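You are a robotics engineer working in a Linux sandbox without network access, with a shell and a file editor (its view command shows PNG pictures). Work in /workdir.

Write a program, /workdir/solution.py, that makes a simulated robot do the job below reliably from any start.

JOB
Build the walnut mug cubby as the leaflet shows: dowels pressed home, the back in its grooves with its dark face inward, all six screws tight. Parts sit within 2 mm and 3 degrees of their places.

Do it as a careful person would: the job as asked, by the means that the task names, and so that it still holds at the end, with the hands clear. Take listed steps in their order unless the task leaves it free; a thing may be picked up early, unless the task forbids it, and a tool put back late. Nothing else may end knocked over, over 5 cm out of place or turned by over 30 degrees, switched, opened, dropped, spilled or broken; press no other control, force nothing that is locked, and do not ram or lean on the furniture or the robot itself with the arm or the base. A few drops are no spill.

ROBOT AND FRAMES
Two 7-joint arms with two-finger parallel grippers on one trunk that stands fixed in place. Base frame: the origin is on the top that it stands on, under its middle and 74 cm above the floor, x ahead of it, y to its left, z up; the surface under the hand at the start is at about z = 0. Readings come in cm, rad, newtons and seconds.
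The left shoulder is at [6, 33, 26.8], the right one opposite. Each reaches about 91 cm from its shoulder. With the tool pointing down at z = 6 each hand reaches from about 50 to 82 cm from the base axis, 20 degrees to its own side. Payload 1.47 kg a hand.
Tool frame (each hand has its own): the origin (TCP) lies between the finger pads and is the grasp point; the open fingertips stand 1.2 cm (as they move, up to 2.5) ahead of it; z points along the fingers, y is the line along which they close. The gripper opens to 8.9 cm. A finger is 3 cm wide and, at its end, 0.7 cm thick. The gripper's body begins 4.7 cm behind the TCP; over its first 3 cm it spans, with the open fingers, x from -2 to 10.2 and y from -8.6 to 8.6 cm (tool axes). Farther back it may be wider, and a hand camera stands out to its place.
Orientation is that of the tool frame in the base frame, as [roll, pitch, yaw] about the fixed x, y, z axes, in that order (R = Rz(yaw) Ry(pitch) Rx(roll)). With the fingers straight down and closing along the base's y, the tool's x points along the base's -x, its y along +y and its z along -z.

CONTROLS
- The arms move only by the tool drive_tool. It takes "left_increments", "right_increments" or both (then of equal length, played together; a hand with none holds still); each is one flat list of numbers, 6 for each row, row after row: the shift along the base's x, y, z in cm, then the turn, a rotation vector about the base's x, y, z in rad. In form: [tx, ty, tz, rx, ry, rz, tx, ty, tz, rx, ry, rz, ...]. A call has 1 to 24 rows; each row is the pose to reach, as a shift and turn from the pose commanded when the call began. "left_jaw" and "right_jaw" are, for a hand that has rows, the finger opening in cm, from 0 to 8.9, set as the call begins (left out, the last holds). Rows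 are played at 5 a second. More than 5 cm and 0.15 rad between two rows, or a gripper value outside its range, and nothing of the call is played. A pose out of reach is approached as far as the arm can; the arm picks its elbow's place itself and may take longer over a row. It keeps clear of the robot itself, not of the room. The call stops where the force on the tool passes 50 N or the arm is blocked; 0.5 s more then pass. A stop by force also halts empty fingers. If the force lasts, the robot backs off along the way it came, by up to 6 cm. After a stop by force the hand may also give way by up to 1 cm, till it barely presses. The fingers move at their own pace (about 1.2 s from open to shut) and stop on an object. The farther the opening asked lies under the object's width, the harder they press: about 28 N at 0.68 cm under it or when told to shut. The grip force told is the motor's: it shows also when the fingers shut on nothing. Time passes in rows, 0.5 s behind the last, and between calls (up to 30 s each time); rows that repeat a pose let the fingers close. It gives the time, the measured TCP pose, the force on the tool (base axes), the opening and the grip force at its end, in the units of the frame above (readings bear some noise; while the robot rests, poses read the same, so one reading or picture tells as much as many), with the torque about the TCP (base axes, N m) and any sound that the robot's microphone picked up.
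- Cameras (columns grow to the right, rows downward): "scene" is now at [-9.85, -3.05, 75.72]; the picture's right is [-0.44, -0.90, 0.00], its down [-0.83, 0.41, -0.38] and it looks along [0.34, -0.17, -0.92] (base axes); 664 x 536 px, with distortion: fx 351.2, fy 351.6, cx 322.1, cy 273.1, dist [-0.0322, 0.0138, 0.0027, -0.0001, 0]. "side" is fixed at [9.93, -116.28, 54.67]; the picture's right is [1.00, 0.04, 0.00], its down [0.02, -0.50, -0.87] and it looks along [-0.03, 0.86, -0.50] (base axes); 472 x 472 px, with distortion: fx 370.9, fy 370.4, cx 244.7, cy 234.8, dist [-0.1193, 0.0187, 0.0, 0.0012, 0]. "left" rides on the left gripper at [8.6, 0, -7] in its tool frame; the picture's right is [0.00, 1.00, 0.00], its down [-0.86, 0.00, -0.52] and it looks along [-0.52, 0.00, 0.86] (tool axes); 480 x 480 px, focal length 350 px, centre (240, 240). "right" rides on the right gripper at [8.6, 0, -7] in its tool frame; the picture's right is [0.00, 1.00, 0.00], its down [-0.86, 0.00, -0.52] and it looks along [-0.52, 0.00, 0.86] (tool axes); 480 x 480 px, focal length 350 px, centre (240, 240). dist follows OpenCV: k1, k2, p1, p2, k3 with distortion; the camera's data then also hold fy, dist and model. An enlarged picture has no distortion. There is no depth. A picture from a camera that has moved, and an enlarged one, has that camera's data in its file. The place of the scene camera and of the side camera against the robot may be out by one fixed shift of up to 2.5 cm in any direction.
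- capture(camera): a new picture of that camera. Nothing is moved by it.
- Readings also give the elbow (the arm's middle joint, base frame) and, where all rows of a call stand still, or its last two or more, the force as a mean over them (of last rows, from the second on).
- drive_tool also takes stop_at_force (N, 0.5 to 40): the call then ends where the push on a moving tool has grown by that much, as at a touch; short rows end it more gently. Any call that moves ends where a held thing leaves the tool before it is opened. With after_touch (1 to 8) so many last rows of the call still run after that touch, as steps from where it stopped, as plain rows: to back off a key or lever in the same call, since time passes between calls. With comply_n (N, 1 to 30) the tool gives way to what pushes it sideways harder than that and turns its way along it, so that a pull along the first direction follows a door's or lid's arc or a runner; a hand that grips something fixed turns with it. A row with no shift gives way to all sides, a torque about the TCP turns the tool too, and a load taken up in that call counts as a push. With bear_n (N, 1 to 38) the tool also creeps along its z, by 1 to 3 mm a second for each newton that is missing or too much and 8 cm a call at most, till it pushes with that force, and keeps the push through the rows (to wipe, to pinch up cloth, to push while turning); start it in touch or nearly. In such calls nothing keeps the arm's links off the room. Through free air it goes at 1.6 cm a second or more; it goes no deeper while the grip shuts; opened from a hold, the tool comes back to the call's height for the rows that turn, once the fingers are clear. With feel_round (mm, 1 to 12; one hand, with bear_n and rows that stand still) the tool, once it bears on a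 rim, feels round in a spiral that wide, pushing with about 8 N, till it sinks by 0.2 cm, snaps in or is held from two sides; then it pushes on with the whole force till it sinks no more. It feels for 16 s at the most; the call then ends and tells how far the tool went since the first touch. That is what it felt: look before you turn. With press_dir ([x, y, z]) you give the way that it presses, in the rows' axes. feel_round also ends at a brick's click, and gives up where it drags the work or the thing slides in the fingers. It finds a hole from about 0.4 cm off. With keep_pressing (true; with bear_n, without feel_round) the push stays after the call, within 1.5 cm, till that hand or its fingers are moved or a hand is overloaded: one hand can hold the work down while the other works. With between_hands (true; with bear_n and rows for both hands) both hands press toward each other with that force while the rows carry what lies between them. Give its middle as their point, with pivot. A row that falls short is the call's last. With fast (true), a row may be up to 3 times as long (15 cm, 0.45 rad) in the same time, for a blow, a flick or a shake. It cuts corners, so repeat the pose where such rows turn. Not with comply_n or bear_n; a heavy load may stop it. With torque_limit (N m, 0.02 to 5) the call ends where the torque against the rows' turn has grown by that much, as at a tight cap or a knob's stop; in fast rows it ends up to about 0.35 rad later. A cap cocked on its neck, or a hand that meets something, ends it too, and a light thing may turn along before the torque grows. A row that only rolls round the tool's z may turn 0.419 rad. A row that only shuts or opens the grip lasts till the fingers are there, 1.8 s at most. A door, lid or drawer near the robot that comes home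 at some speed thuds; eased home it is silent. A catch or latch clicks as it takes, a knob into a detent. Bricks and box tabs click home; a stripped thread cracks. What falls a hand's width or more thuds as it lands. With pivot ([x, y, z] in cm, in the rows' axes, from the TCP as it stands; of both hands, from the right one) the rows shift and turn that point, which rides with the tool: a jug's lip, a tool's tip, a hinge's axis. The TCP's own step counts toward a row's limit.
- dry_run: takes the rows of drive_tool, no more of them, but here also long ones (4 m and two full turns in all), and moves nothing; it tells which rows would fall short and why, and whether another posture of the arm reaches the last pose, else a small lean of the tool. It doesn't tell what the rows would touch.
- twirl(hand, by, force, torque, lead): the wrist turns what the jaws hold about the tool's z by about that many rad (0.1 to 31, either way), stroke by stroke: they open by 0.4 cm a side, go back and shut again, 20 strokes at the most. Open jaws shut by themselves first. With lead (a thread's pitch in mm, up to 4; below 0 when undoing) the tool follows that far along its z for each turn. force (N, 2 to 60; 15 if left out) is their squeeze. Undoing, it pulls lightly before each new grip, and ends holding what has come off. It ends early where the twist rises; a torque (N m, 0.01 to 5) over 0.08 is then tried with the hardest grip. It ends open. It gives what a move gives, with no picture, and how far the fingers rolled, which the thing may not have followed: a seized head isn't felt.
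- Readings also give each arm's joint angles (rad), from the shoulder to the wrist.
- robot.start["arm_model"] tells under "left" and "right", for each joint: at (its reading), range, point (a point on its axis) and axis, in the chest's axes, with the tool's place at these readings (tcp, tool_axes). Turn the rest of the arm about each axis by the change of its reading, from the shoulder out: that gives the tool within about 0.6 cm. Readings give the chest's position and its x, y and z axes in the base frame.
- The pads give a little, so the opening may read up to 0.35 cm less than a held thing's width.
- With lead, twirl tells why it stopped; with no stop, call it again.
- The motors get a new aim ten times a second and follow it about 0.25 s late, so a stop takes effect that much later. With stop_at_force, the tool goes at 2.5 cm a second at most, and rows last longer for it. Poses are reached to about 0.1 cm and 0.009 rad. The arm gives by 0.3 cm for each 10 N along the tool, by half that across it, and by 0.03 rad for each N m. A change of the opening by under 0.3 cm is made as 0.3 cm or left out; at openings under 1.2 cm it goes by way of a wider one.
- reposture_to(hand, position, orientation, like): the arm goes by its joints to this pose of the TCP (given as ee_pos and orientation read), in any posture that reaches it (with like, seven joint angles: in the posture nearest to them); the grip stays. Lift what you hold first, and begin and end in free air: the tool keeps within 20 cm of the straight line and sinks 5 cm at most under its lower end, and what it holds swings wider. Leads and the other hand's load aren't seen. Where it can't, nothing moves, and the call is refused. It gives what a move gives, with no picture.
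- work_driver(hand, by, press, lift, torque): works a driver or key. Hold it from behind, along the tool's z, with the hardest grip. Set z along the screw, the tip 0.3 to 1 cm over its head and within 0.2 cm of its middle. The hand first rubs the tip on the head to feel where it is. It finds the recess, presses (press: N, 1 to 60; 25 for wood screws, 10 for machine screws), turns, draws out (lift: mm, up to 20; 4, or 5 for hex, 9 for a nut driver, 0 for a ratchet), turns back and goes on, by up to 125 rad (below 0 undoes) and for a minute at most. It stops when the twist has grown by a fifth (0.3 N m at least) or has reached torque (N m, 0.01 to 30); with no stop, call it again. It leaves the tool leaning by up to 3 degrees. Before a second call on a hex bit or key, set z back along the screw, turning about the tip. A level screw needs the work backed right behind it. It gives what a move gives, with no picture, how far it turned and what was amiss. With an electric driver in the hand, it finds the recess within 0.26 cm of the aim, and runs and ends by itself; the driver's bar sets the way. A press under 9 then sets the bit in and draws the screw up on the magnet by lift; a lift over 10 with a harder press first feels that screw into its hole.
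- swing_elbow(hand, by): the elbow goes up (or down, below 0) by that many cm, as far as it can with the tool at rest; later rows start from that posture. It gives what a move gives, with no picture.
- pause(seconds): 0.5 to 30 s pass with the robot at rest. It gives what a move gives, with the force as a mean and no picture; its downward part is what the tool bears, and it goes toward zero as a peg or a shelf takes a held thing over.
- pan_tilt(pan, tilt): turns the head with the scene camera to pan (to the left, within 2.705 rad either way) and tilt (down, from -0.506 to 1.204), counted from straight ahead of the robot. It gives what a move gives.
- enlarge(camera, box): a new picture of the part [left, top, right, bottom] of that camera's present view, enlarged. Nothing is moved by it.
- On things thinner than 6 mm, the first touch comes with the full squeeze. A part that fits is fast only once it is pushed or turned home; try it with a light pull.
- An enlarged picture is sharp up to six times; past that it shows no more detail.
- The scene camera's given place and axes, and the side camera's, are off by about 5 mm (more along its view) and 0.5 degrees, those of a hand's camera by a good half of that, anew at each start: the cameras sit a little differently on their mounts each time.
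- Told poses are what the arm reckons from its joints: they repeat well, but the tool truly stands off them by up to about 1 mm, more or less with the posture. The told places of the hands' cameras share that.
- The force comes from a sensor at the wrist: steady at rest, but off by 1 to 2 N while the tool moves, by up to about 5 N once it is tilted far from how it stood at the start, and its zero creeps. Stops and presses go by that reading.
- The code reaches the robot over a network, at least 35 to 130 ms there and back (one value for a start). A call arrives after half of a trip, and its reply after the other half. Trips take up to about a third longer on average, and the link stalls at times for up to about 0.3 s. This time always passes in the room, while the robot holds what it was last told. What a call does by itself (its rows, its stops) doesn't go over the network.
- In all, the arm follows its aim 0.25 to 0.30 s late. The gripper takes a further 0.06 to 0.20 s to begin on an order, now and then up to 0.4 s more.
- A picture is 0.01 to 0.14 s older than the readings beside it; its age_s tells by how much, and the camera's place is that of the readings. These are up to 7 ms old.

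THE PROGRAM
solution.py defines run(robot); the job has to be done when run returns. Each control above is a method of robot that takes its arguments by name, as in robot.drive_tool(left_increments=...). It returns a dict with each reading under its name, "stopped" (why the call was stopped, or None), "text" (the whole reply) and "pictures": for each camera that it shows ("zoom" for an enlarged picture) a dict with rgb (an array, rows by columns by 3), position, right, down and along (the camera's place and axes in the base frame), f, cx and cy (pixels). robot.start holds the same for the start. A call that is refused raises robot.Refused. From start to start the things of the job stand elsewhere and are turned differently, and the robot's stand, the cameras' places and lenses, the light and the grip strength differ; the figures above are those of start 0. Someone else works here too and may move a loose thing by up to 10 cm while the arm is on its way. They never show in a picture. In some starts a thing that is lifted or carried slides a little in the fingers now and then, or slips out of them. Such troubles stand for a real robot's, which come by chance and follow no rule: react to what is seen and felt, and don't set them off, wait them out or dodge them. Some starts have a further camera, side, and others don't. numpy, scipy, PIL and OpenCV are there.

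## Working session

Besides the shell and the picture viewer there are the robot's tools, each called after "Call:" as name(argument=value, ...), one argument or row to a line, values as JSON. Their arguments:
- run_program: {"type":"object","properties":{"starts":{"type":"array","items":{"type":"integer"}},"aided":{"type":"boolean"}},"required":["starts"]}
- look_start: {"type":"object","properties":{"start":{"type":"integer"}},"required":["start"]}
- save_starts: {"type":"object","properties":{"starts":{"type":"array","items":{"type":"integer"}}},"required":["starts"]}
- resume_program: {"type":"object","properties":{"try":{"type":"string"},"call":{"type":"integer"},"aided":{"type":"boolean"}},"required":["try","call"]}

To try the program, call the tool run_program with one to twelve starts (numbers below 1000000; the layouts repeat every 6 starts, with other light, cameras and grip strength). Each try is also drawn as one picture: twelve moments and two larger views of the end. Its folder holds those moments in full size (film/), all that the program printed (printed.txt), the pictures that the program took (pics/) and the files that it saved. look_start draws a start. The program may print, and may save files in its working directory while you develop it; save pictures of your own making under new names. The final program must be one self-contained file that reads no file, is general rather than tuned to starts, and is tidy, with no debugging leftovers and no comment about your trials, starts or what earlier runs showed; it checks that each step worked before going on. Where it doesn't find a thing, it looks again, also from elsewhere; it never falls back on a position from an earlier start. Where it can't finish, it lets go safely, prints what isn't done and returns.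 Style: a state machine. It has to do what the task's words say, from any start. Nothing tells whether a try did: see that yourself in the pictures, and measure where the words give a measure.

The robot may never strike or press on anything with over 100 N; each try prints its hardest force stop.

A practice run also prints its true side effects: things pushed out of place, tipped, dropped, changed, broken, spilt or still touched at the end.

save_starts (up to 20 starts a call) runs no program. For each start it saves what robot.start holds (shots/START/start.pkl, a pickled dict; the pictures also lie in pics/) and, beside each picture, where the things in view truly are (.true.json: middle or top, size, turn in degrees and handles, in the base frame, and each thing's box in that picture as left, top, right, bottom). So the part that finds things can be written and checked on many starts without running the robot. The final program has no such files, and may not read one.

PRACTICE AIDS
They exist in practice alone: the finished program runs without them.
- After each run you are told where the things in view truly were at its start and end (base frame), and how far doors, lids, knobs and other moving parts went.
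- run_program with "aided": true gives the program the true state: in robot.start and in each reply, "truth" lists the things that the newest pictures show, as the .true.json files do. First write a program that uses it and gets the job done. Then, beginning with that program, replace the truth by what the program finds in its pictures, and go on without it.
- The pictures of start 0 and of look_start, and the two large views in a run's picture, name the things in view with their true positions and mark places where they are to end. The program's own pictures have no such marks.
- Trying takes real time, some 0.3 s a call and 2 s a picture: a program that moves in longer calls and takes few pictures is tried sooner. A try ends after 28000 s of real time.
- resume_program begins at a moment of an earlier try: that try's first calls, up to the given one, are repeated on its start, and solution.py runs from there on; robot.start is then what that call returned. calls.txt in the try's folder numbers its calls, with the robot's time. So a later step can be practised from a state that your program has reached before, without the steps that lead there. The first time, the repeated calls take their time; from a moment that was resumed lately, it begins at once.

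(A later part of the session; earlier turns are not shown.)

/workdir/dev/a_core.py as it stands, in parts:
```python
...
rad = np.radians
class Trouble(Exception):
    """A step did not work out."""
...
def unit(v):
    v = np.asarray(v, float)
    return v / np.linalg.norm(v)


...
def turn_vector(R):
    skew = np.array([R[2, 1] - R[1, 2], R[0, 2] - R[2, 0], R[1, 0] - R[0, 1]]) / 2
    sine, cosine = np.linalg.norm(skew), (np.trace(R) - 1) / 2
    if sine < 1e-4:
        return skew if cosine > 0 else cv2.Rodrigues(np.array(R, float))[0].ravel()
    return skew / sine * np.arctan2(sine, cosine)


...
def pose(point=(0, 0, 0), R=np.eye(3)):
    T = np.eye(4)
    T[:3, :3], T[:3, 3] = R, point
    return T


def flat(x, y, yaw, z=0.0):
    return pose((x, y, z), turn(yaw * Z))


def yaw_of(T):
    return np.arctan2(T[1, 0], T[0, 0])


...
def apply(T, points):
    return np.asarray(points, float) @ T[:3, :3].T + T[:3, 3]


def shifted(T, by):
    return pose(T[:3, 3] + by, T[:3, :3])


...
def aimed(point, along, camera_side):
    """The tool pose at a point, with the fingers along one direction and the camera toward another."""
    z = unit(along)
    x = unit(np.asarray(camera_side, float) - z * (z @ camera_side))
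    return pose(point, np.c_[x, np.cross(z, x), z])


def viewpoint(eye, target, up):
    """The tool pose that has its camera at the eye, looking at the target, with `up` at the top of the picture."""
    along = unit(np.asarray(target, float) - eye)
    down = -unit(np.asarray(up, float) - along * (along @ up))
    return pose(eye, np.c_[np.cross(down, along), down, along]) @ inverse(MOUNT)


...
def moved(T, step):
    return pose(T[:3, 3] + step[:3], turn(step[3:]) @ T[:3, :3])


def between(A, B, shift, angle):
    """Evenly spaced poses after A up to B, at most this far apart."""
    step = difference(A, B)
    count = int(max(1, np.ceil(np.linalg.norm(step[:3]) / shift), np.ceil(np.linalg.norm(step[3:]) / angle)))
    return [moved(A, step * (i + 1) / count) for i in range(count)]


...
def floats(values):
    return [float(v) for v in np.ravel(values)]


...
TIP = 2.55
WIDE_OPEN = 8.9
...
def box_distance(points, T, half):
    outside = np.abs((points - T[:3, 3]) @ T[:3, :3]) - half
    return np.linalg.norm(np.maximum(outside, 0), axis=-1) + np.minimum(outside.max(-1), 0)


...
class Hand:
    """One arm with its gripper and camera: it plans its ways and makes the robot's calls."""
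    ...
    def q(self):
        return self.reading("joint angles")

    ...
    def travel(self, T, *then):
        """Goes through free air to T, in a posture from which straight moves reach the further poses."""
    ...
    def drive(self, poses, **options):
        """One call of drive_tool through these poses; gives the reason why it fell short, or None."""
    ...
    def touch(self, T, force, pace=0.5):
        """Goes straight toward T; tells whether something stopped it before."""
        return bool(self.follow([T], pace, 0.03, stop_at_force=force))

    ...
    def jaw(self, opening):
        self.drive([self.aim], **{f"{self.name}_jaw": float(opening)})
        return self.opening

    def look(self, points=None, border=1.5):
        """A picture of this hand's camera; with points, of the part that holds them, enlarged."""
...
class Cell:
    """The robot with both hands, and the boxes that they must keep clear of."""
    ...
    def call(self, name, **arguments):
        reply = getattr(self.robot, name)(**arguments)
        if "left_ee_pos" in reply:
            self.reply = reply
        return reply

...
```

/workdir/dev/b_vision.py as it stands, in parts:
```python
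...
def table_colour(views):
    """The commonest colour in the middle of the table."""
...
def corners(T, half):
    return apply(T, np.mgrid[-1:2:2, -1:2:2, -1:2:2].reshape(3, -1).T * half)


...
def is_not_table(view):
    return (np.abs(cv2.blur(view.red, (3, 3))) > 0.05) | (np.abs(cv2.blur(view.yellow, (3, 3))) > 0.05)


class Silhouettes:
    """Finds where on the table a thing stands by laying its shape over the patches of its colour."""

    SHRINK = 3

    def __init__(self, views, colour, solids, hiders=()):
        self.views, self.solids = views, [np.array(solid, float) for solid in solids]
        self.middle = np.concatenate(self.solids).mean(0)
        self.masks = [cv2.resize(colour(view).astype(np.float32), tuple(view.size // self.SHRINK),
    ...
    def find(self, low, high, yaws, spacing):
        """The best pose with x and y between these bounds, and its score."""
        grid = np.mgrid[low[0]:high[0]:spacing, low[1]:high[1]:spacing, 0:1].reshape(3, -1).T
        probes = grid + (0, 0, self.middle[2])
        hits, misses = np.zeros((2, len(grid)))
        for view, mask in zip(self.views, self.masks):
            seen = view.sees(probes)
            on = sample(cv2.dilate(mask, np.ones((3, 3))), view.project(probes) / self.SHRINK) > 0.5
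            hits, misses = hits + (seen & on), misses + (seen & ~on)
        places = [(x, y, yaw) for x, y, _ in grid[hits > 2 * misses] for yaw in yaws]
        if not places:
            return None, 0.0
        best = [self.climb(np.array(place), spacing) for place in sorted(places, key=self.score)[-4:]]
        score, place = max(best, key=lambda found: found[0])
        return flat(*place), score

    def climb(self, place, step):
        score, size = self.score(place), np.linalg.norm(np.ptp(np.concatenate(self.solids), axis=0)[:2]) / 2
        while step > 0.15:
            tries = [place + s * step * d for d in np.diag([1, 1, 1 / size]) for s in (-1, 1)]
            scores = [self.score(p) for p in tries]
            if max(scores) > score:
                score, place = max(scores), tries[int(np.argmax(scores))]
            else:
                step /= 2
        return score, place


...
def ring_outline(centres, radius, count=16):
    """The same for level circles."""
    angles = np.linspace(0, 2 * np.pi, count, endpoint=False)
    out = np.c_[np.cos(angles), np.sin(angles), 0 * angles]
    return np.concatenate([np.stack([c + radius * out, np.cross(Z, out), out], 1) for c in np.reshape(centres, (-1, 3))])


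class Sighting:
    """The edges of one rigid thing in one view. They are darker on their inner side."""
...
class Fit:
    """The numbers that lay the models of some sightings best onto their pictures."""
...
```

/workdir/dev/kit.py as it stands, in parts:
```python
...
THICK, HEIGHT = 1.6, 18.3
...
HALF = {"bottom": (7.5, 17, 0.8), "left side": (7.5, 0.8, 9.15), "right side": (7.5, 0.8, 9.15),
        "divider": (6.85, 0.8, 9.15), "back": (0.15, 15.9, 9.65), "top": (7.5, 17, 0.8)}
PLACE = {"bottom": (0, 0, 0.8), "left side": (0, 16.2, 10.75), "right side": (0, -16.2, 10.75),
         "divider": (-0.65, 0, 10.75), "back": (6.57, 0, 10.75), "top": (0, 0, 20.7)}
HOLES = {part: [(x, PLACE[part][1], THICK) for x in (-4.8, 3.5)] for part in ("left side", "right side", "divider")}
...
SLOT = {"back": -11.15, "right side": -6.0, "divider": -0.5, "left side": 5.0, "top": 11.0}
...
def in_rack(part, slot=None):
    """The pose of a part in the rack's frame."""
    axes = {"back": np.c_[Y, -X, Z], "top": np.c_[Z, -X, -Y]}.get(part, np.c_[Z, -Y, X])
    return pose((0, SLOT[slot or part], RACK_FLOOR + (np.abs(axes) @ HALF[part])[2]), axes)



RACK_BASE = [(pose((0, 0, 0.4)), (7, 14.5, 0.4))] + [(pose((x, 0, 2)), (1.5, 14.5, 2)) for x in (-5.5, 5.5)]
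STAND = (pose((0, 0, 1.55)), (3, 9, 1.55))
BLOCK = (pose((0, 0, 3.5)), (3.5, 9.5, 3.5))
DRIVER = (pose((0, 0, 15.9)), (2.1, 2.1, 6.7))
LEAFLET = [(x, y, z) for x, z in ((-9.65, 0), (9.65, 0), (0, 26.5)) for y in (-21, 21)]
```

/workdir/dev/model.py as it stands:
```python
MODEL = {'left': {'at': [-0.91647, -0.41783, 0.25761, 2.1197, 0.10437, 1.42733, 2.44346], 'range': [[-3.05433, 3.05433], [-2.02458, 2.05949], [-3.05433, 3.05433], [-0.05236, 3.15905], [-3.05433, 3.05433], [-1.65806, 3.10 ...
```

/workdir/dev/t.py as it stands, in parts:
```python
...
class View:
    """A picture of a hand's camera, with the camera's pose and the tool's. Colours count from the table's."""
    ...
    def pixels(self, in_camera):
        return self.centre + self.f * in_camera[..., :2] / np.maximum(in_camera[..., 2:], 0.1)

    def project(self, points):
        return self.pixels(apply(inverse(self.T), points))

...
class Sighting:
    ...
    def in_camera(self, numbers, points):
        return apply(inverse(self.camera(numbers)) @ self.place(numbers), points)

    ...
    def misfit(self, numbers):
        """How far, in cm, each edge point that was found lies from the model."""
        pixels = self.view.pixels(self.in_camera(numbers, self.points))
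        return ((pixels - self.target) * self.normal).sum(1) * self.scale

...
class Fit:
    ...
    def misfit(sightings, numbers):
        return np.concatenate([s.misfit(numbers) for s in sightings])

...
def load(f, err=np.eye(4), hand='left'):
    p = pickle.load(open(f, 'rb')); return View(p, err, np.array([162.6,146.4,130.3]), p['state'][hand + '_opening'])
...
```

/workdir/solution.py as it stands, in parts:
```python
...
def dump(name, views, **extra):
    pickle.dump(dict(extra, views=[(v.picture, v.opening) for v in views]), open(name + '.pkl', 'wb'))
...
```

```bash
cd /workdir/dev; python3 - <<'EOF'
s=open('b_vision.py').read()
s=s.replace('''            tries = [place + s * step * d for d in np.diag([1, 1, 1 / size]) for s in (-1, 1)]
''','''            tries = place + step * np.mgrid[-1:2, -1:2, -1:2].reshape(3, -1).T * (1, 1, 1 / size)
''')
s=s.replace("sorted(places, key=self.score)[-4:]]","sorted(places, key=self.score)[-3:]]").replace("self.climb(np.array(place), spacing)","self.climb(np.array(place), spacing / 2)")
s=s.replace("    return (np.abs(cv2.blur(view.red, (3, 3))) > 0.05) | (np.abs(cv2.blur(view.yellow, (3, 3))) > 0.05)","    return np.hypot(cv2.blur(view.red, (5, 5)), cv2.blur(view.yellow, (5, 5))) > 0.04")
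open('b_vision.py','w').write(s)
EOF
cat > c_job.py <<'EOF'


# ---------------------------------------------------------------- the job

class Job:
    """What is known of the things on the table, and the steps that build the cubby."""

    def __init__(self, robot):
        self.cell = Cell(robot)
        self.main, self.far = self.cell.hands
        self.place = {}
        self.racked = list(SLOT)
        self.built = ["bottom"]

    # the things on the table

    def shapes(self, thing):
        """The boxes that a thing consists of, in its own frame."""
        if thing == "rack":
            return RACK_BASE + [(in_rack(part), HALF[part]) for part in self.racked]
        if thing == "cubby":
            return [(pose(PLACE[part]), HALF[part]) for part in self.built]
        return {"stand": [STAND], "block": [BLOCK], "driver": [DRIVER], "leaflet": LEAFLET_STEPS}[thing]

    def boxes(self, *things):
        return [(self.place[thing] @ T, half) for thing in things if thing in self.place for T, half in self.shapes(thing)]

    def note(self, thing, T=None):
        """Keeps where a thing stands, for the arms to stay clear of it."""
        self.place[thing] = T = self.place[thing] if T is None else T
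        extra = {"stand": [STAND_PINS], "block": [BLOCK_TOOLS]}.get(thing, [])
        self.cell.boxes[thing] = self.boxes(thing) + [(T @ B, half) for B, half in extra]

    def search(self, thing, views, near=None, within=13.0):
        """Looks for a thing's shape in the views, all over the table or near a point; tells whether it is there."""
        colour, low, high, yaws, spacing, least = SEARCH[thing]
        if near is not None:
            low, high = near[:2] - within, near[:2] + within
        solids = [LEAFLET] if thing == "leaflet" else [corners(*box) for box in self.shapes(thing)]
        hiders = self.boxes(*(other for other in ("rack", "driver") if other != thing))
        hiders += self.boxes("block") if thing == "stand" else []
        T, score = Silhouettes(views, colour, solids, hiders).find(low, high, rad(yaws), spacing)
        log("search", thing, T, score)
        if score > least:
            self.note(thing, T)
        return score > least

    def survey(self):
        """Both hands look over the whole table from above."""
        cell = self.cell
        left, right = cell.hands
        cell.boxes["unseen"] = [(pose((45, 0, 13.5)), (30, 100, 13.5))]
        for hand in cell.hands:
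            hand.jaw(WIDE_OPEN)
            hand.line(shifted(hand.T, max(48 - hand.T[2, 3], 0) * Z), 4.5)
        pictures = {left: [], right: []}
        for x, step in ((30, 0), (38, 14), (24, -14)):
            for hand, y in ((left, 66), (right, -2), (right, -34), (right, -66), (left, 34)):
                y = np.clip(y + step, -70, 70)
                hand.travel(viewpoint((x, y, 60), (x, y, 0), X))
                pictures[hand].append(hand.look().picture)
            for hand in cell.hands:
                hand.table_colour = table_colour([hand.view(picture) for picture in pictures[hand]])
            views = [hand.view(picture) for hand in cell.hands for picture in pictures[hand]]
            for thing in SEARCH:
                if thing not in self.place and (thing != "block" or "driver" in self.place):
                    self.search(thing, views, self.place["driver"][:3, 3] if thing == "block" else None, 8.0)
            if len(self.place) == len(SEARCH):
                break
        else:
            raise Trouble("not found: " + ", ".join(thing for thing in SEARCH if thing not in self.place))
        del cell.boxes["unseen"]
        self.main, self.far = (left, right) if self.place["cubby"][1, 3] > 0 else (right, left)
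        self.park(self.far)

    def park(self, hand):
        hand.travel(aimed(hand.base + (24, 8 * hand.side, 48), -Z, X))

    # the cubby

    def cubby_sighting(self, view, camera=None):
        T = self.place["cubby"]
        holes = [hole for part in HOLES if part not in self.built for hole in HOLES[part]]
        return Sighting(view, lambda n: T @ flat(*n[:3]), self.shapes("cubby")[:1], [ring_outline(holes, HOLE_RADIUS)],
                        self.boxes("rack", "block"), camera)

    def overlook(self, hand, thing, height):
        middle = self.place[thing][:3, 3]
        hand.travel(viewpoint((max(middle[0], 26), middle[1], height), middle, X))
        return hand.look()

    def find_bottom(self):
        view = self.overlook(self.main, "cubby", 48)
        if not self.search("cubby", [view], self.place["cubby"][:3, 3]):
            raise Trouble("the bottom is not to be seen")
        fit = Fit([self.cubby_sighting(view)], (0.5, 0.5, 0.03), 0.8)
        self.note("cubby", self.place["cubby"] @ flat(*fit.numbers))
        log("bottom", self.place["cubby"], fit.support)

    def building_site(self):
        """Where both arms can work on the cubby and nothing stands in its way."""
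        side, others = self.main.side, self.boxes("rack", "block", "stand", "leaflet")
        rim = np.array([(x, y, 1) for x in np.linspace(-7.5, 7.5, 5) for y in np.linspace(-17, 17, 9)])

        def cost(T):
            gap = min(box_distance(apply(T, rim), B, half).min() for B, half in others)
            return np.hypot(T[0, 3] - 28.5, (T[1, 3] - 24 * side) / 1.5) + 2 * max(4.5 - gap, 0)

        return min((flat(x, y * side, rad(4) * side) for x in np.arange(25, 30, 0.5) for y in range(19, 30)), key=cost)

    def square_up(self):
        """Slides the bottom to the building site under the shut fingertips."""
        hand, site = self.main, self.building_site()
        for _ in range(12):
            self.find_bottom()
            T = self.place["cubby"]
            spots = np.array([(0, 0, THICK), (0, 11, THICK), (0, -11, THICK)])
            misses = np.linalg.norm(apply(site, spots) - apply(T, spots), axis=1)
            if misses.max() < 1.1:
                return
            spot = spots[0] if misses[0] > 2.0 else spots[np.argmax(misses)]
            start, goal = apply(T, spot), apply(site, spot)
            lean = 0.35 * unit((hand.base - start) * (1, 1, 0))
            press = aimed(start + 0.6 * Z, lean - Z, -lean) @ pose((0, 0, -TIP))
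            hand.travel(shifted(press, 4 * Z), press, shifted(press, goal - start))
            hand.jaw(0)
            hand.line(shifted(press, Z))
            if not hand.touch(shifted(press, -0.9 * Z), 4):
                hand.line(shifted(press, 5 * Z))
                continue
            hand.drive([hand.aim] * 4 + between(hand.aim, shifted(hand.aim, goal - start), 0.6, 0.1)[:20],
                       bear_n=14, press_dir=floats(-Z))
            hand.line(shifted(hand.T, 6 * Z))
            hand.jaw(WIDE_OPEN)
        raise Trouble("the bottom doesn't come to lie where it can be worked on")

    def calibrate(self):
        """Finds how the main hand's camera sits on its mount, from looks at the bottom from several sides."""
        hand, T = self.main, self.place["cubby"]
        views = []
        for eye, up in (((0, 0, 36), X), ((13, 0, 30), X), ((3, 17, 30), Y), ((3, -17, 30), -Y)):
            hand.travel(viewpoint(apply(T, eye), apply(T, (0, 0, THICK)), up))
            views.append(hand.look())
        sightings = [self.cubby_sighting(view, lambda n, view=view: view.told @ moved(np.eye(4), n[3:])) for view in views]
        fit = Fit(sightings, (1, 1, 0.05, 0.3, 0.3, 0.3, 0.006, 0.006, 0.006), 1.0)
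        log("calibration", fit.numbers, fit.supports, fit.doubt)
        if min(fit.supports) < 0.45:
            raise Trouble("the looks at the bottom don't agree")
        hand.camera_error = moved(np.eye(4), fit.numbers[3:])
        self.note("cubby", T @ flat(*fit.numbers[:3]))
EOF
python3 - <<'EOF'
s=open('/workdir/dev/kit.py').read()
s+='''LEAFLET_STEPS = [(pose((0, 0, z + 3.3)), (9.65 * (1 - z / 26.5), 21, 3.3)) for z in (0, 6.6, 13.2, 19.9)]
STAND_PINS = (pose((0, 0, 3.8)), (1.9, 7.9, 0.7))
BLOCK_TOOLS = (pose((0, 0, 13.3)), (2, 6.5, 6.5))
HOLE_RADIUS = 0.42
'''
open('/workdir/dev/kit.py','w').write(s)
s=open('/workdir/dev/b_vision.py').read()
s=s.replace('''class Silhouettes:''','''# For each thing: its colour, the bounds of x and y, the turns and the spacing to try, and the least score to accept.
SEARCH = {"rack": (is_wood, (10, -90), (50, 90), range(-36, 37, 12), 5.0, 0.65),
          "cubby": (is_wood, (10, -70), (50, 70), (-30, 0, 30), 4.0, 0.7),
          "driver": (is_yellow, (0, -95), (60, 95), (0,), 2.5, 0.35),
          "block": (is_wood, (0, -95), (60, 95), range(-60, 91, 30), 2.5, 0.55),
          "stand": (is_pale_wood, (-3, -95), (50, 95), range(-60, 91, 30), 2.5, 0.6),
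          "leaflet": (is_not_table, (38, -60), (72, 60), (-20, 0, 20), 6.0, 0.3)}


class Silhouettes:''')
open('/workdir/dev/b_vision.py','w').write(s)
EOF
cat > xp.py <<'EOF'

import pickle, time, os, traceback
from PIL import Image
np.set_printoptions(precision=3, suppress=True, linewidth=200)
CALLS = [0]; LOG = []; JOB = [None]
class Rob:
    def __init__(s, r): s.r = r; s.start = dict(r.start); s.start.setdefault('arm_model', MODEL); s.Refused = r.Refused
    def __getattr__(s, n):
        def f(**k):
            try: r = getattr(s.r, n)(**k)
            except s.r.Refused as e:
                log('REFUSED', n, e); raise
            CALLS[0] += 1
            if r.get('sound') or r.get('heard'): log('SOUND', r.get('sound'), r.get('heard'))
            return r
        return f
def fmt(v):
    if isinstance(v, np.ndarray) and v.shape == (4, 4):
        if abs(v[2, 2] - 1) < 1e-9: return '(%.2f %.2f %.2f | %.2f)' % (*v[:3, 3], np.degrees(yaw_of(v)))
        return '(%.2f %.2f %.2f | %.2f %.2f %.2f)' % (*v[:3, 3], *np.degrees(turn_vector(v[:3, :3])))
    if isinstance(v, (float, np.floating)): return '%.3g' % v
    if isinstance(v, (list, tuple)) and v and isinstance(v[0], (float, np.floating)): return str(np.array(v))
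    return str(v)
def log(*a):
    line = '[%d %.0f] ' % (CALLS[0], JOB[0].cell.reply.get('clock', 0) if JOB[0] else 0) + ' '.join(fmt(v) for v in a)
    with open('log.txt', 'a') as f: f.write(line + '\n')
def say(h, tag=''):
    r = h.cell.reply; n = h.name
    log(tag, 'p', h.T[:3, 3], 'F', r[n + '_wrist_force'], 'M', r[n + '_ft_torque'], 'open', r[n + '_opening'], r[n + '_grasp_force'], {k: str(v)[:300 if k != 'stopped' else 70] for k, v in r.items() if not k.startswith(('left', 'right', 'chest', 'head', 'text', 'truth', 'pictures', 'stopped in', 'stops so', 'clock')) and v})
def shot(c, cam, name, at=None, size=None):
    r = c.call('capture', camera=cam); p = r['pictures'][cam]
    if at is not None:
        v = np.array(at) - p['position']; d = v @ p['along']
        u, w = p['cx'] + p['f'] * (v @ p['right']) / d, p['cy'] + p['f'] * (v @ p['down']) / d; s = size * p['f'] / d / 2
        H, W = p['rgb'].shape[:2]; s = min(s, min(H, W) / 2 - 1); u = np.clip(u, s, W - s); w = np.clip(w, s, H - s)
        r = c.call('enlarge', camera=cam, box=[int(u - s), int(w - s), int(u + s), int(w + s)]); p = r['pictures']['zoom']
    Image.fromarray(p['rgb']).save(name + '.png')
    return r
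def tr(r, name, near=None, d=3):
    for t in r.get('truth', []):
        if name in t['name'] and (near is None or np.linalg.norm(np.array(t['centre']) - near) < d): log('   truth', t['name'], t['centre'], t.get('yaw'), t.get('tilt'), t.get('foot_top_z'))
_look = Hand.look
def _lk(s, *a, **k):
    v = _look(s, *a, **k); os.makedirs('v', exist_ok=True); v.call = CALLS[0]
    pickle.dump(((v.picture, s.camera_error, s.table_colour, s.opening), freeze(JOB[0])), open('v/%04d.pkl' % CALLS[0], 'wb')); return v
Hand.look = _lk
_sweep = Hand.sweep
def _sw(s, goal):
    r = _sweep(s, goal)
    if not r: log('sweep', s.name, r, 'want', goal.round(2), 'got', s.q.round(2), s.cell.reply.get('stopped'))
    return r
Hand.sweep = _sw
def freeze(j):
    d = {k: v for k, v in j.__dict__.items() if k not in ('cell', 'main', 'far')}
    return pickle.dumps(dict(job=d, main=j.main.name, boxes=j.cell.boxes, calls=CALLS[0], reply={k: v for k, v in j.cell.reply.items() if k != 'pictures'},
        hands=[{k: v for k, v in h.__dict__.items() if k not in ('cell', 'arm')} for h in j.cell.hands]))
def thaw(j, blob):
    d = pickle.loads(blob); j.__dict__.update(d['job']); j.cell.boxes = d['boxes']; CALLS[0] = d['calls']
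    for h, v in zip(j.cell.hands, d['hands']): h.__dict__.update(v)
    j.main, j.far = j.cell.hands if d['main'] == 'left' else j.cell.hands[::-1]
    return d
def keep(j, name):
    log('KEEP', name); open('state_%s.pkl' % name, 'wb').write(freeze(j))
def begin(robot, state=None):
    j = JOB[0] = Job(Rob(robot))
    if state: thaw(j, open('/workdir/runs/' + state, 'rb').read())
    return j
EOF
cat > e12.py <<'EOF'
def run(robot):
    j = begin(robot); t0 = time.time(); c = j.cell
    j.survey(); keep(j, 'survey'); j.square_up(); j.calibrate(); keep(j, 'ready')
    h = j.main; S = j.place['stand'][:3, 3]; D = j.place['driver'][:3, 3]; K = j.place['rack']
    for name, eye, at, up in (('stand', S + (10, 0, 22), S + 3 * Z, X), ('driver', D + (0, 0, 45), D + 22 * Z, X), ('driver2', D + (-12, 10, 36), D + 14 * Z, Z),
            ('rack', apply(K, (3, 0, 48)), apply(K, (0, 0, 15)), X), ('rack2', apply(K, (24, 0, 36)), apply(K, (5, 0, 10)), X), ('rack3', apply(K, (-22, -6, 36)), apply(K, (-5, 0, 10)), Z)):
        try: h.travel(viewpoint(np.array(eye), at, up)); h.look(); log('view', name)
        except Trouble as e: log(name, e)
    print('time', time.time() - t0, c.reply['clock'])
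EOF
cat > mk.sh <<'EOF'
#!/bin/bash
cd /workdir/dev; cat a_core.py kit.py b_vision.py c_job.py model.py xp.py "$@" > /workdir/solution.py
EOF
./mk.sh e12.py
```

```text
(no output)
```

Call:
run_program(
  starts=[0,3,5],
)

```text
start 0: the program crashed; ended at 148 s after 81 calls; force stops 0; side effects: none; picture: runs/016_start0/film.png
truly, at the start (base frame, cm): cubby bottom middle [20.5, -34.8, 0.8], turned -89.0 degrees; cubby side middle [26.2, 17.7, 8.3], turned 8.0 degrees; cubby side middle [27.8, 6.8, 8.3], turned 8.0 degrees; cubby divider middle [27.0, 12.3, 7.7], turned 8.0 degrees; cubby back middle [28.6, 1.6, 10.5], turned 8.0 degrees; cubby top middle [25.4, 23.6, 8.3], turned 8.0 degrees; wooden dowel middle [8.0, -61.6, 3.0], turned -119.0 degrees; wooden dowel middle [6.5, -64.2, 3.0], turned -119.0 degrees; wooden dowel middle [2.1, -72.1, 3.0], turned -119.0 degrees; wooden dowel middle [0.6, -74.7, 3.0], turned -119.0 degrees; wooden dowel middle [7.7, -68.3, 3.0], turned -119.0 degrees; wooden dowel middle [6.2, -70.9, 3.0], turned -119.0 degrees; cross screwdriver middle [31.0, -65.9, 10.1], turned -90.0 degrees; leaflet middle [50.6, -36.3, 13.3], turned -83.0 degrees; electric cross screwdriver middle [30.9, -74.3, 15.9], turned -90.0 degrees; way bar (green end pushed in: it drives in; red: o middle [30.4, -74.3, 10.8], slid to 0.5 (shut -0.5, open 0.5)
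truly, at the end (base frame, cm): cubby bottom middle [26.5, -24.7, 0.8], turned -91.0 degrees; cubby side middle [26.2, 17.7, 8.3], turned 8.0 degrees; cubby side middle [27.8, 6.8, 8.3], turned 8.0 degrees; cubby divider middle [27.0, 12.3, 7.7], turned 8.0 degrees; cubby back middle [28.6, 1.6, 10.5], turned 8.0 degrees; cubby top middle [25.4, 23.6, 8.3], turned 8.0 degrees; wooden dowel middle [8.0, -61.6, 3.0], turned -119.0 degrees; wooden dowel middle [6.5, -64.2, 3.0], turned -119.0 degrees; wooden dowel middle [2.1, -72.1, 3.0], turned -119.0 degrees; wooden dowel middle [0.6, -74.7, 3.0], turned -119.0 degrees; wooden dowel middle [7.7, -68.3, 3.0], turned -119.0 degrees; wooden dowel middle [6.2, -70.9, 3.0], turned -119.0 degrees; leaflet middle [50.6, -36.3, 13.3], turned -83.0 degrees; cross screwdriver middle [31.0, -65.9, 10.1], turned -90.0 degrees; electric cross screwdriver middle [30.9, -74.3, 15.9], turned -90.0 degrees; tool block middle [31.0, -70.0, 3.5], turned -90.0 degrees
truly, parts that move: way bar (green end pushed in: it drives in; red: o slides from -5 (shut) to 5 (open) mm: 5 at the start, 5 to 5 on the way, 5 at the end; electric cross screwdriver shaft turns from 0 (shut) to 360 (open) degrees: -0 at the start, -0 to -0 on the way, -0 at the end
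Traceback (most recent call last):
  File "solution.py", line 1026, in run
    j.survey(); keep(j, 'survey'); j.square_up(); j.calibrate(); keep(j, 'ready')
                                                  ~~~~~~~~~~~^^
  File "solution.py", line 953, in calibrate
    raise Trouble("the looks at the bottom don't agree")
<run_path>.Trouble: the looks at the bottom don't agree

start 3: the program crashed; ended at 5 s after 4 calls; force stops 0; side effects: none; picture: runs/016_start3/film.png
truly, at the start (base frame, cm): cubby bottom middle [21.6, 31.3, 0.8], turned -94.0 degrees; cubby side middle [27.6, 71.5, 8.3], turned 9.0 degrees; cubby side middle [29.3, 60.6, 8.3], turned 9.0 degrees; cubby divider middle [28.5, 66.0, 7.7], turned 9.0 degrees; cubby back middle [30.2, 55.4, 10.5], turned 9.0 degrees; cubby top middle [26.7, 77.4, 8.3], turned 9.0 degrees; wooden dowel middle [12.5, -4.5, 3.0], turned -67.0 degrees; wooden dowel middle [13.7, -7.3, 3.0], turned -67.0 degrees; cross screwdriver middle [31.0, -5.9, 10.1], turned -90.0 degrees; electric cross screwdriver middle [30.9, -14.3, 15.9], turned -90.0 degrees; leaflet middle [48.5, 24.2, 13.3], turned -81.0 degrees; way bar (green end pushed in: it drives in; red: o middle [30.4, -14.3, 10.8], slid to 0.5 (shut -0.5, open 0.5); tool block middle [31.0, -10.0, 3.5], turned -90.0 degrees; board holder middle [28.4, 66.5, 2.0], turned -81.0 degrees; screw stand middle [12.1, 0.2, 1.6], turned -67.0 degrees
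truly, at the end (base frame, cm): cubby bottom middle [21.6, 31.3, 0.8], turned -94.0 degrees; cubby side middle [27.6, 71.5, 8.3], turned 9.0 degrees; cubby side middle [29.3, 60.6, 8.3], turned 9.0 degrees; cubby divider middle [28.5, 66.0, 7.7], turned 9.0 degrees; cubby back middle [30.2, 55.4, 10.5], turned 9.0 degrees; cubby top middle [26.7, 77.4, 8.3], turned 9.0 degrees; wooden dowel middle [12.5, -4.5, 3.0], turned -67.0 degrees; wooden dowel middle [13.7, -7.3, 3.0], turned -67.0 degrees; electric cross screwdriver middle [30.9, -14.3, 15.9], turned -90.0 degrees; cross screwdriver middle [31.0, -5.9, 10.1], turned -90.0 degrees; leaflet middle [48.5, 24.2, 13.3], turned -81.0 degrees; way bar (green end pushed in: it drives in; red: o middle [30.4, -14.3, 10.8], slid to 0.5 (shut -0.5, open 0.5)
truly, parts that move: way bar (green end pushed in: it drives in; red: o slides from -5 (shut) to 5 (open) mm: 5 at the start, 5 to 5 on the way, 5 at the end
Traceback (most recent call last):
  File "solution.py", line 1026, in run
    j.survey(); keep(j, 'survey'); j.square_up(); j.calibrate(); keep(j, 'ready')
    ~~~~~~~~^^
  File "solution.py", line 860, in survey
    hand.line(shifted(hand.T, max(48 - hand.T[2, 3], 0) * Z), 4.5)
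    ~~~~~~~~~^^^^^^^^^^^^^^^^^^^^^^^^^^^^^^^^^^^^^^^^^^^^^^^^^^^^^
  File "solution.py", line 468, in line
    raise Trouble(f"the {self.name} hand was stopped: {stopped}")
<run_path>.Trouble: the right hand was stopped: out of reach

start 5: the program ran to its end; ended at 151 s after 85 calls; force stops 0; side effects: none; picture: runs/016_start5/film.png
truly, at the start (base frame, cm): cubby bottom middle [21.4, 25.7, 0.8], turned -96.0 degrees; cubby side middle [24.2, 73.5, 8.3], turned 17.0 degrees; cubby side middle [27.4, 63.0, 8.3], turned 17.0 degrees; cubby divider middle [25.8, 68.2, 7.7], turned 17.0 degrees; cubby back middle [28.9, 57.9, 10.5], turned 17.0 degrees; cubby top middle [22.5, 79.3, 8.3], turned 17.0 degrees; wooden dowel middle [11.6, -2.9, 3.0], turned -82.0 degrees; wooden dowel middle [12.0, -5.9, 3.0], turned -82.0 degrees; wooden dowel middle [13.3, -14.8, 3.0], turned -82.0 degrees; wooden dowel middle [13.8, -17.8, 3.0], turned -82.0 degrees; wooden dowel middle [15.4, -8.4, 3.0], turned -82.0 degrees; wooden dowel middle [15.9, -11.4, 3.0], turned -82.0 degrees; cross screwdriver middle [31.0, -5.9, 10.1], turned -90.0 degrees; electric cross screwdriver middle [30.9, -14.3, 15.9], turned -90.0 degrees; way bar (green end pushed in: it drives in; red: o middle [30.4, -14.3, 10.8], slid to 0.5 (shut -0.5, open 0.5); board holder middle [25.6, 68.7, 2.0], turned -73.0 degrees
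truly, at the end (base frame, cm): cubby bottom middle [28.5, 23.4, 0.8], turned -89.0 degrees; cubby side middle [24.2, 73.5, 8.3], turned 17.0 degrees; cubby side middle [27.4, 63.0, 8.3], turned 17.0 degrees; cubby divider middle [25.8, 68.2, 7.7], turned 17.0 degrees; cubby back middle [28.9, 57.9, 10.5], turned 17.0 degrees; cubby top middle [22.5, 79.3, 8.3], turned 17.0 degrees; wooden dowel middle [11.6, -2.9, 3.0], turned -82.0 degrees; wooden dowel middle [12.0, -5.9, 3.0], turned -82.0 degrees; wooden dowel middle [13.3, -14.8, 3.0], turned -82.0 degrees; wooden dowel middle [13.8, -17.8, 3.0], turned -82.0 degrees; wooden dowel middle [15.4, -8.4, 3.0], turned -82.0 degrees; wooden dowel middle [15.9, -11.4, 3.0], turned -82.0 degrees; board holder middle [25.6, 68.7, 2.0], turned -73.0 degrees; electric cross screwdriver middle [30.9, -14.3, 15.9], turned -90.0 degrees
truly, parts that move: way bar (green end pushed in: it drives in; red: o slides from -5 (shut) to 5 (open) mm: 5 at the start, 5 to 5 on the way, 5 at the end; electric cross screwdriver shaft turns from 0 (shut) to 360 (open) degrees: -0 at the start, -0 to -0 on the way, -0 at the end
time 99.96601104736328 150.9
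```

```bash
cd /workdir/runs; for d in 016_*; do echo $d; cat $d/log.txt; done
```

```text
016_start0
[19 34] search rack (26.88 12.50 0.00 | 8.41) 0.895
[19 34] search cubby (20.50 -35.00 0.00 | 0.77) 0.928
[19 34] search driver (30.62 -74.69 0.00 | 0.00) 0.56
[19 34] search block (31.06 -70.81 0.00 | -0.88) 0.896
[19 34] search stand (5.59 -69.22 0.00 | -29.06) 0.805
[19 34] search leaflet (51.31 -36.19 0.00 | 7.89) 0.654
[20 48] KEEP survey
[23 52] search cubby (20.50 -35.00 0.00 | 0.77) 0.929
[23 52] bottom (20.65 -34.96 0.00 | 0.61) 0.589
[33 72] search cubby (26.65 -25.71 0.00 | 11.50) 0.932
[33 72] bottom (26.67 -25.69 0.00 | 11.86) 0.822
[45 91] search cubby (25.17 -25.19 0.00 | 6.94) 0.934
[45 91] bottom (25.21 -25.16 0.00 | 7.44) 0.707
[57 111] search cubby (27.21 -24.66 0.00 | 0.77) 0.931
[57 111] bottom (27.28 -24.79 0.00 | 1.31) 0.76
[72 134] search cubby (26.53 -24.79 0.00 | 0.00) 0.951
[72 134] bottom (26.61 -24.86 0.00 | -0.58) 0.743
[81 148] calibration [ 0.004  0.243  0.002 -0.096 -0.073  0.024 -0.004 -0.002 -0.   ] [0.347 0.544 0.746 0.674] [0.008 0.01  0.004 0.066 0.057 0.018 0.001 0.002 0.004]
016_start3
016_start5
[19 31] search rack (25.47 69.22 0.00 | 16.81) 0.877
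[19 31] search cubby (21.25 25.75 0.00 | -6.17) 0.931
[19 31] search driver (30.94 -14.06 0.00 | 0.00) 0.556
[19 31] search block (30.75 -10.03 0.00 | 0.00) 0.816
[19 31] search stand (14.34 -9.84 0.00 | 8.49) 0.794
[19 31] search leaflet (54.50 21.94 0.00 | -5.58) 0.703
[21 49] KEEP survey
[24 52] search cubby (21.25 26.25 0.00 | -6.17) 0.924
[24 52] bottom (21.40 26.09 0.00 | -5.82) 0.663
[36 73] search cubby (28.40 23.84 0.00 | -7.71) 0.927
[36 73] bottom (28.34 24.04 0.00 | -7.99) 0.811
[47 91] search cubby (29.84 23.79 0.00 | -3.08) 0.926
[47 91] bottom (29.89 23.72 0.00 | -3.11) 0.74
[59 110] search cubby (28.64 23.72 0.00 | 0.77) 0.928
[59 110] bottom (28.53 23.82 0.00 | 0.78) 0.615
[68 123] calibration [ 0.018 -0.35  -0.003  0.214 -0.094 -0.02  -0.003  0.003  0.001] [0.723 0.523 0.622 0.456] [0.009 0.012 0.003 0.062 0.06  0.016 0.002 0.002 0.003]
[68 123] KEEP ready
[72 130] view stand
[74 132] view driver
[77 136] view driver2
[81 146] view rack
[83 147] view rack2
[85 151] view rack3cat: 016_start3/log.txt: No such file or directory
```

```bash
cd /workdir/dev; cat > off.py <<'EOF'

import glob, sys
class Fake:
    class Refused(Exception): pass
    def __init__(s, n=1): s.start = pickle.load(open(f'/workdir/shots/{n}/start.pkl', 'rb'))
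def log(*a): print(' '.join(fmt(v) for v in a))
def lv(run, call):
    run = glob.glob(f'/workdir/runs/{run}*')[0]
    a, blob = pickle.load(open(f'{run}/v/{call:04d}.pkl', 'rb')); j = JOB[0] = Job(Fake()); j.cell.reply = thaw(j, blob)['reply']
    return View(*a), j
def ls(run): return [int(f[-8:-4]) for f in sorted(glob.glob(glob.glob(f'/workdir/runs/{run}*')[0] + '/v/*.pkl'))]
def big(v, S=2): return cv2.resize(np.asarray(v.picture['rgb']), None, fx=S, fy=S, interpolation=cv2.INTER_CUBIC)
def draw(sightings, numbers, S=2):
    ims = {}
    for s in sightings:
        im = ims.setdefault(id(s.view), big(s.view, S))
        ok = np.abs(s.misfit(numbers)) < np.maximum(.05, .8 * s.scale)
        for p, o in zip(s.view.pixels(s.in_camera(numbers, s.points)), ok):
            cv2.circle(im, tuple(int(v) for v in p * S), 1, (0, 255, 0) if o else (255, 0, 0), -1)
    return list(ims.values())
def wire(im, v, boxes, S=2, col=(0, 255, 255)):
    for T, half in boxes:
        P = v.project(corners(T, half)) * S
        for i in range(8):
            for b in (1, 2, 4):
                if not i & b: cv2.line(im, tuple(int(x * 8 - 4) for x in P[i]), tuple(int(x * 8 - 4) for x in P[i | b]), col, 1, cv2.LINE_AA, 3)
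    return im
def show(ims, cols=2, scale=1.0):
    H = max(i.shape[0] for i in ims); W = max(i.shape[1] for i in ims)
    m = np.zeros((H * ((len(ims) + cols - 1) // cols), W * cols, 3), 'u1')
    for k, i in enumerate(ims):
        if i.ndim == 2: i = np.dstack([np.clip(i * 255., 0, 255).astype('u1')] * 3)
        m[k // cols * H:k // cols * H + i.shape[0], k % cols * W:k % cols * W + i.shape[1]] = i
    Image.fromarray(cv2.resize(m, None, fx=scale, fy=scale, interpolation=cv2.INTER_AREA)).save('/workdir/pics/m.png')
EOF
cat > t.sh <<'EOF'
#!/bin/bash
cd /workdir/dev; cat a_core.py kit.py b_vision.py c_job.py model.py xp.py off.py "${1:-t2.py}" > t.py; shift; python3 t.py "$@"
EOF
chmod +x t.sh
cat > t2.py <<'EOF'
for run in ('016_start0',):
    ks = ls(run)[-4:]; V = [lv(run, k)[0] for k in ks]; j = JOB[0]
    S = [j.cubby_sighting(view, lambda n, view=view: view.told @ moved(np.eye(4), n[3:])) for view in V]
    f = Fit(S, (1, 1, 0.05, 0.3, 0.3, 0.3, 0.006, 0.006, 0.006), 1.0); print(f.numbers, f.supports)
    show(draw(S, f.numbers), 2, .8)
EOF
./t.sh
```

```text
[ 0.004  0.243  0.002 -0.096 -0.073  0.024 -0.004 -0.002 -0.   ] [np.float64(0.3473684210526316), np.float64(0.5436893203883495), np.float64(0.7455621301775148), np.float64(0.6744186046511628)]
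```

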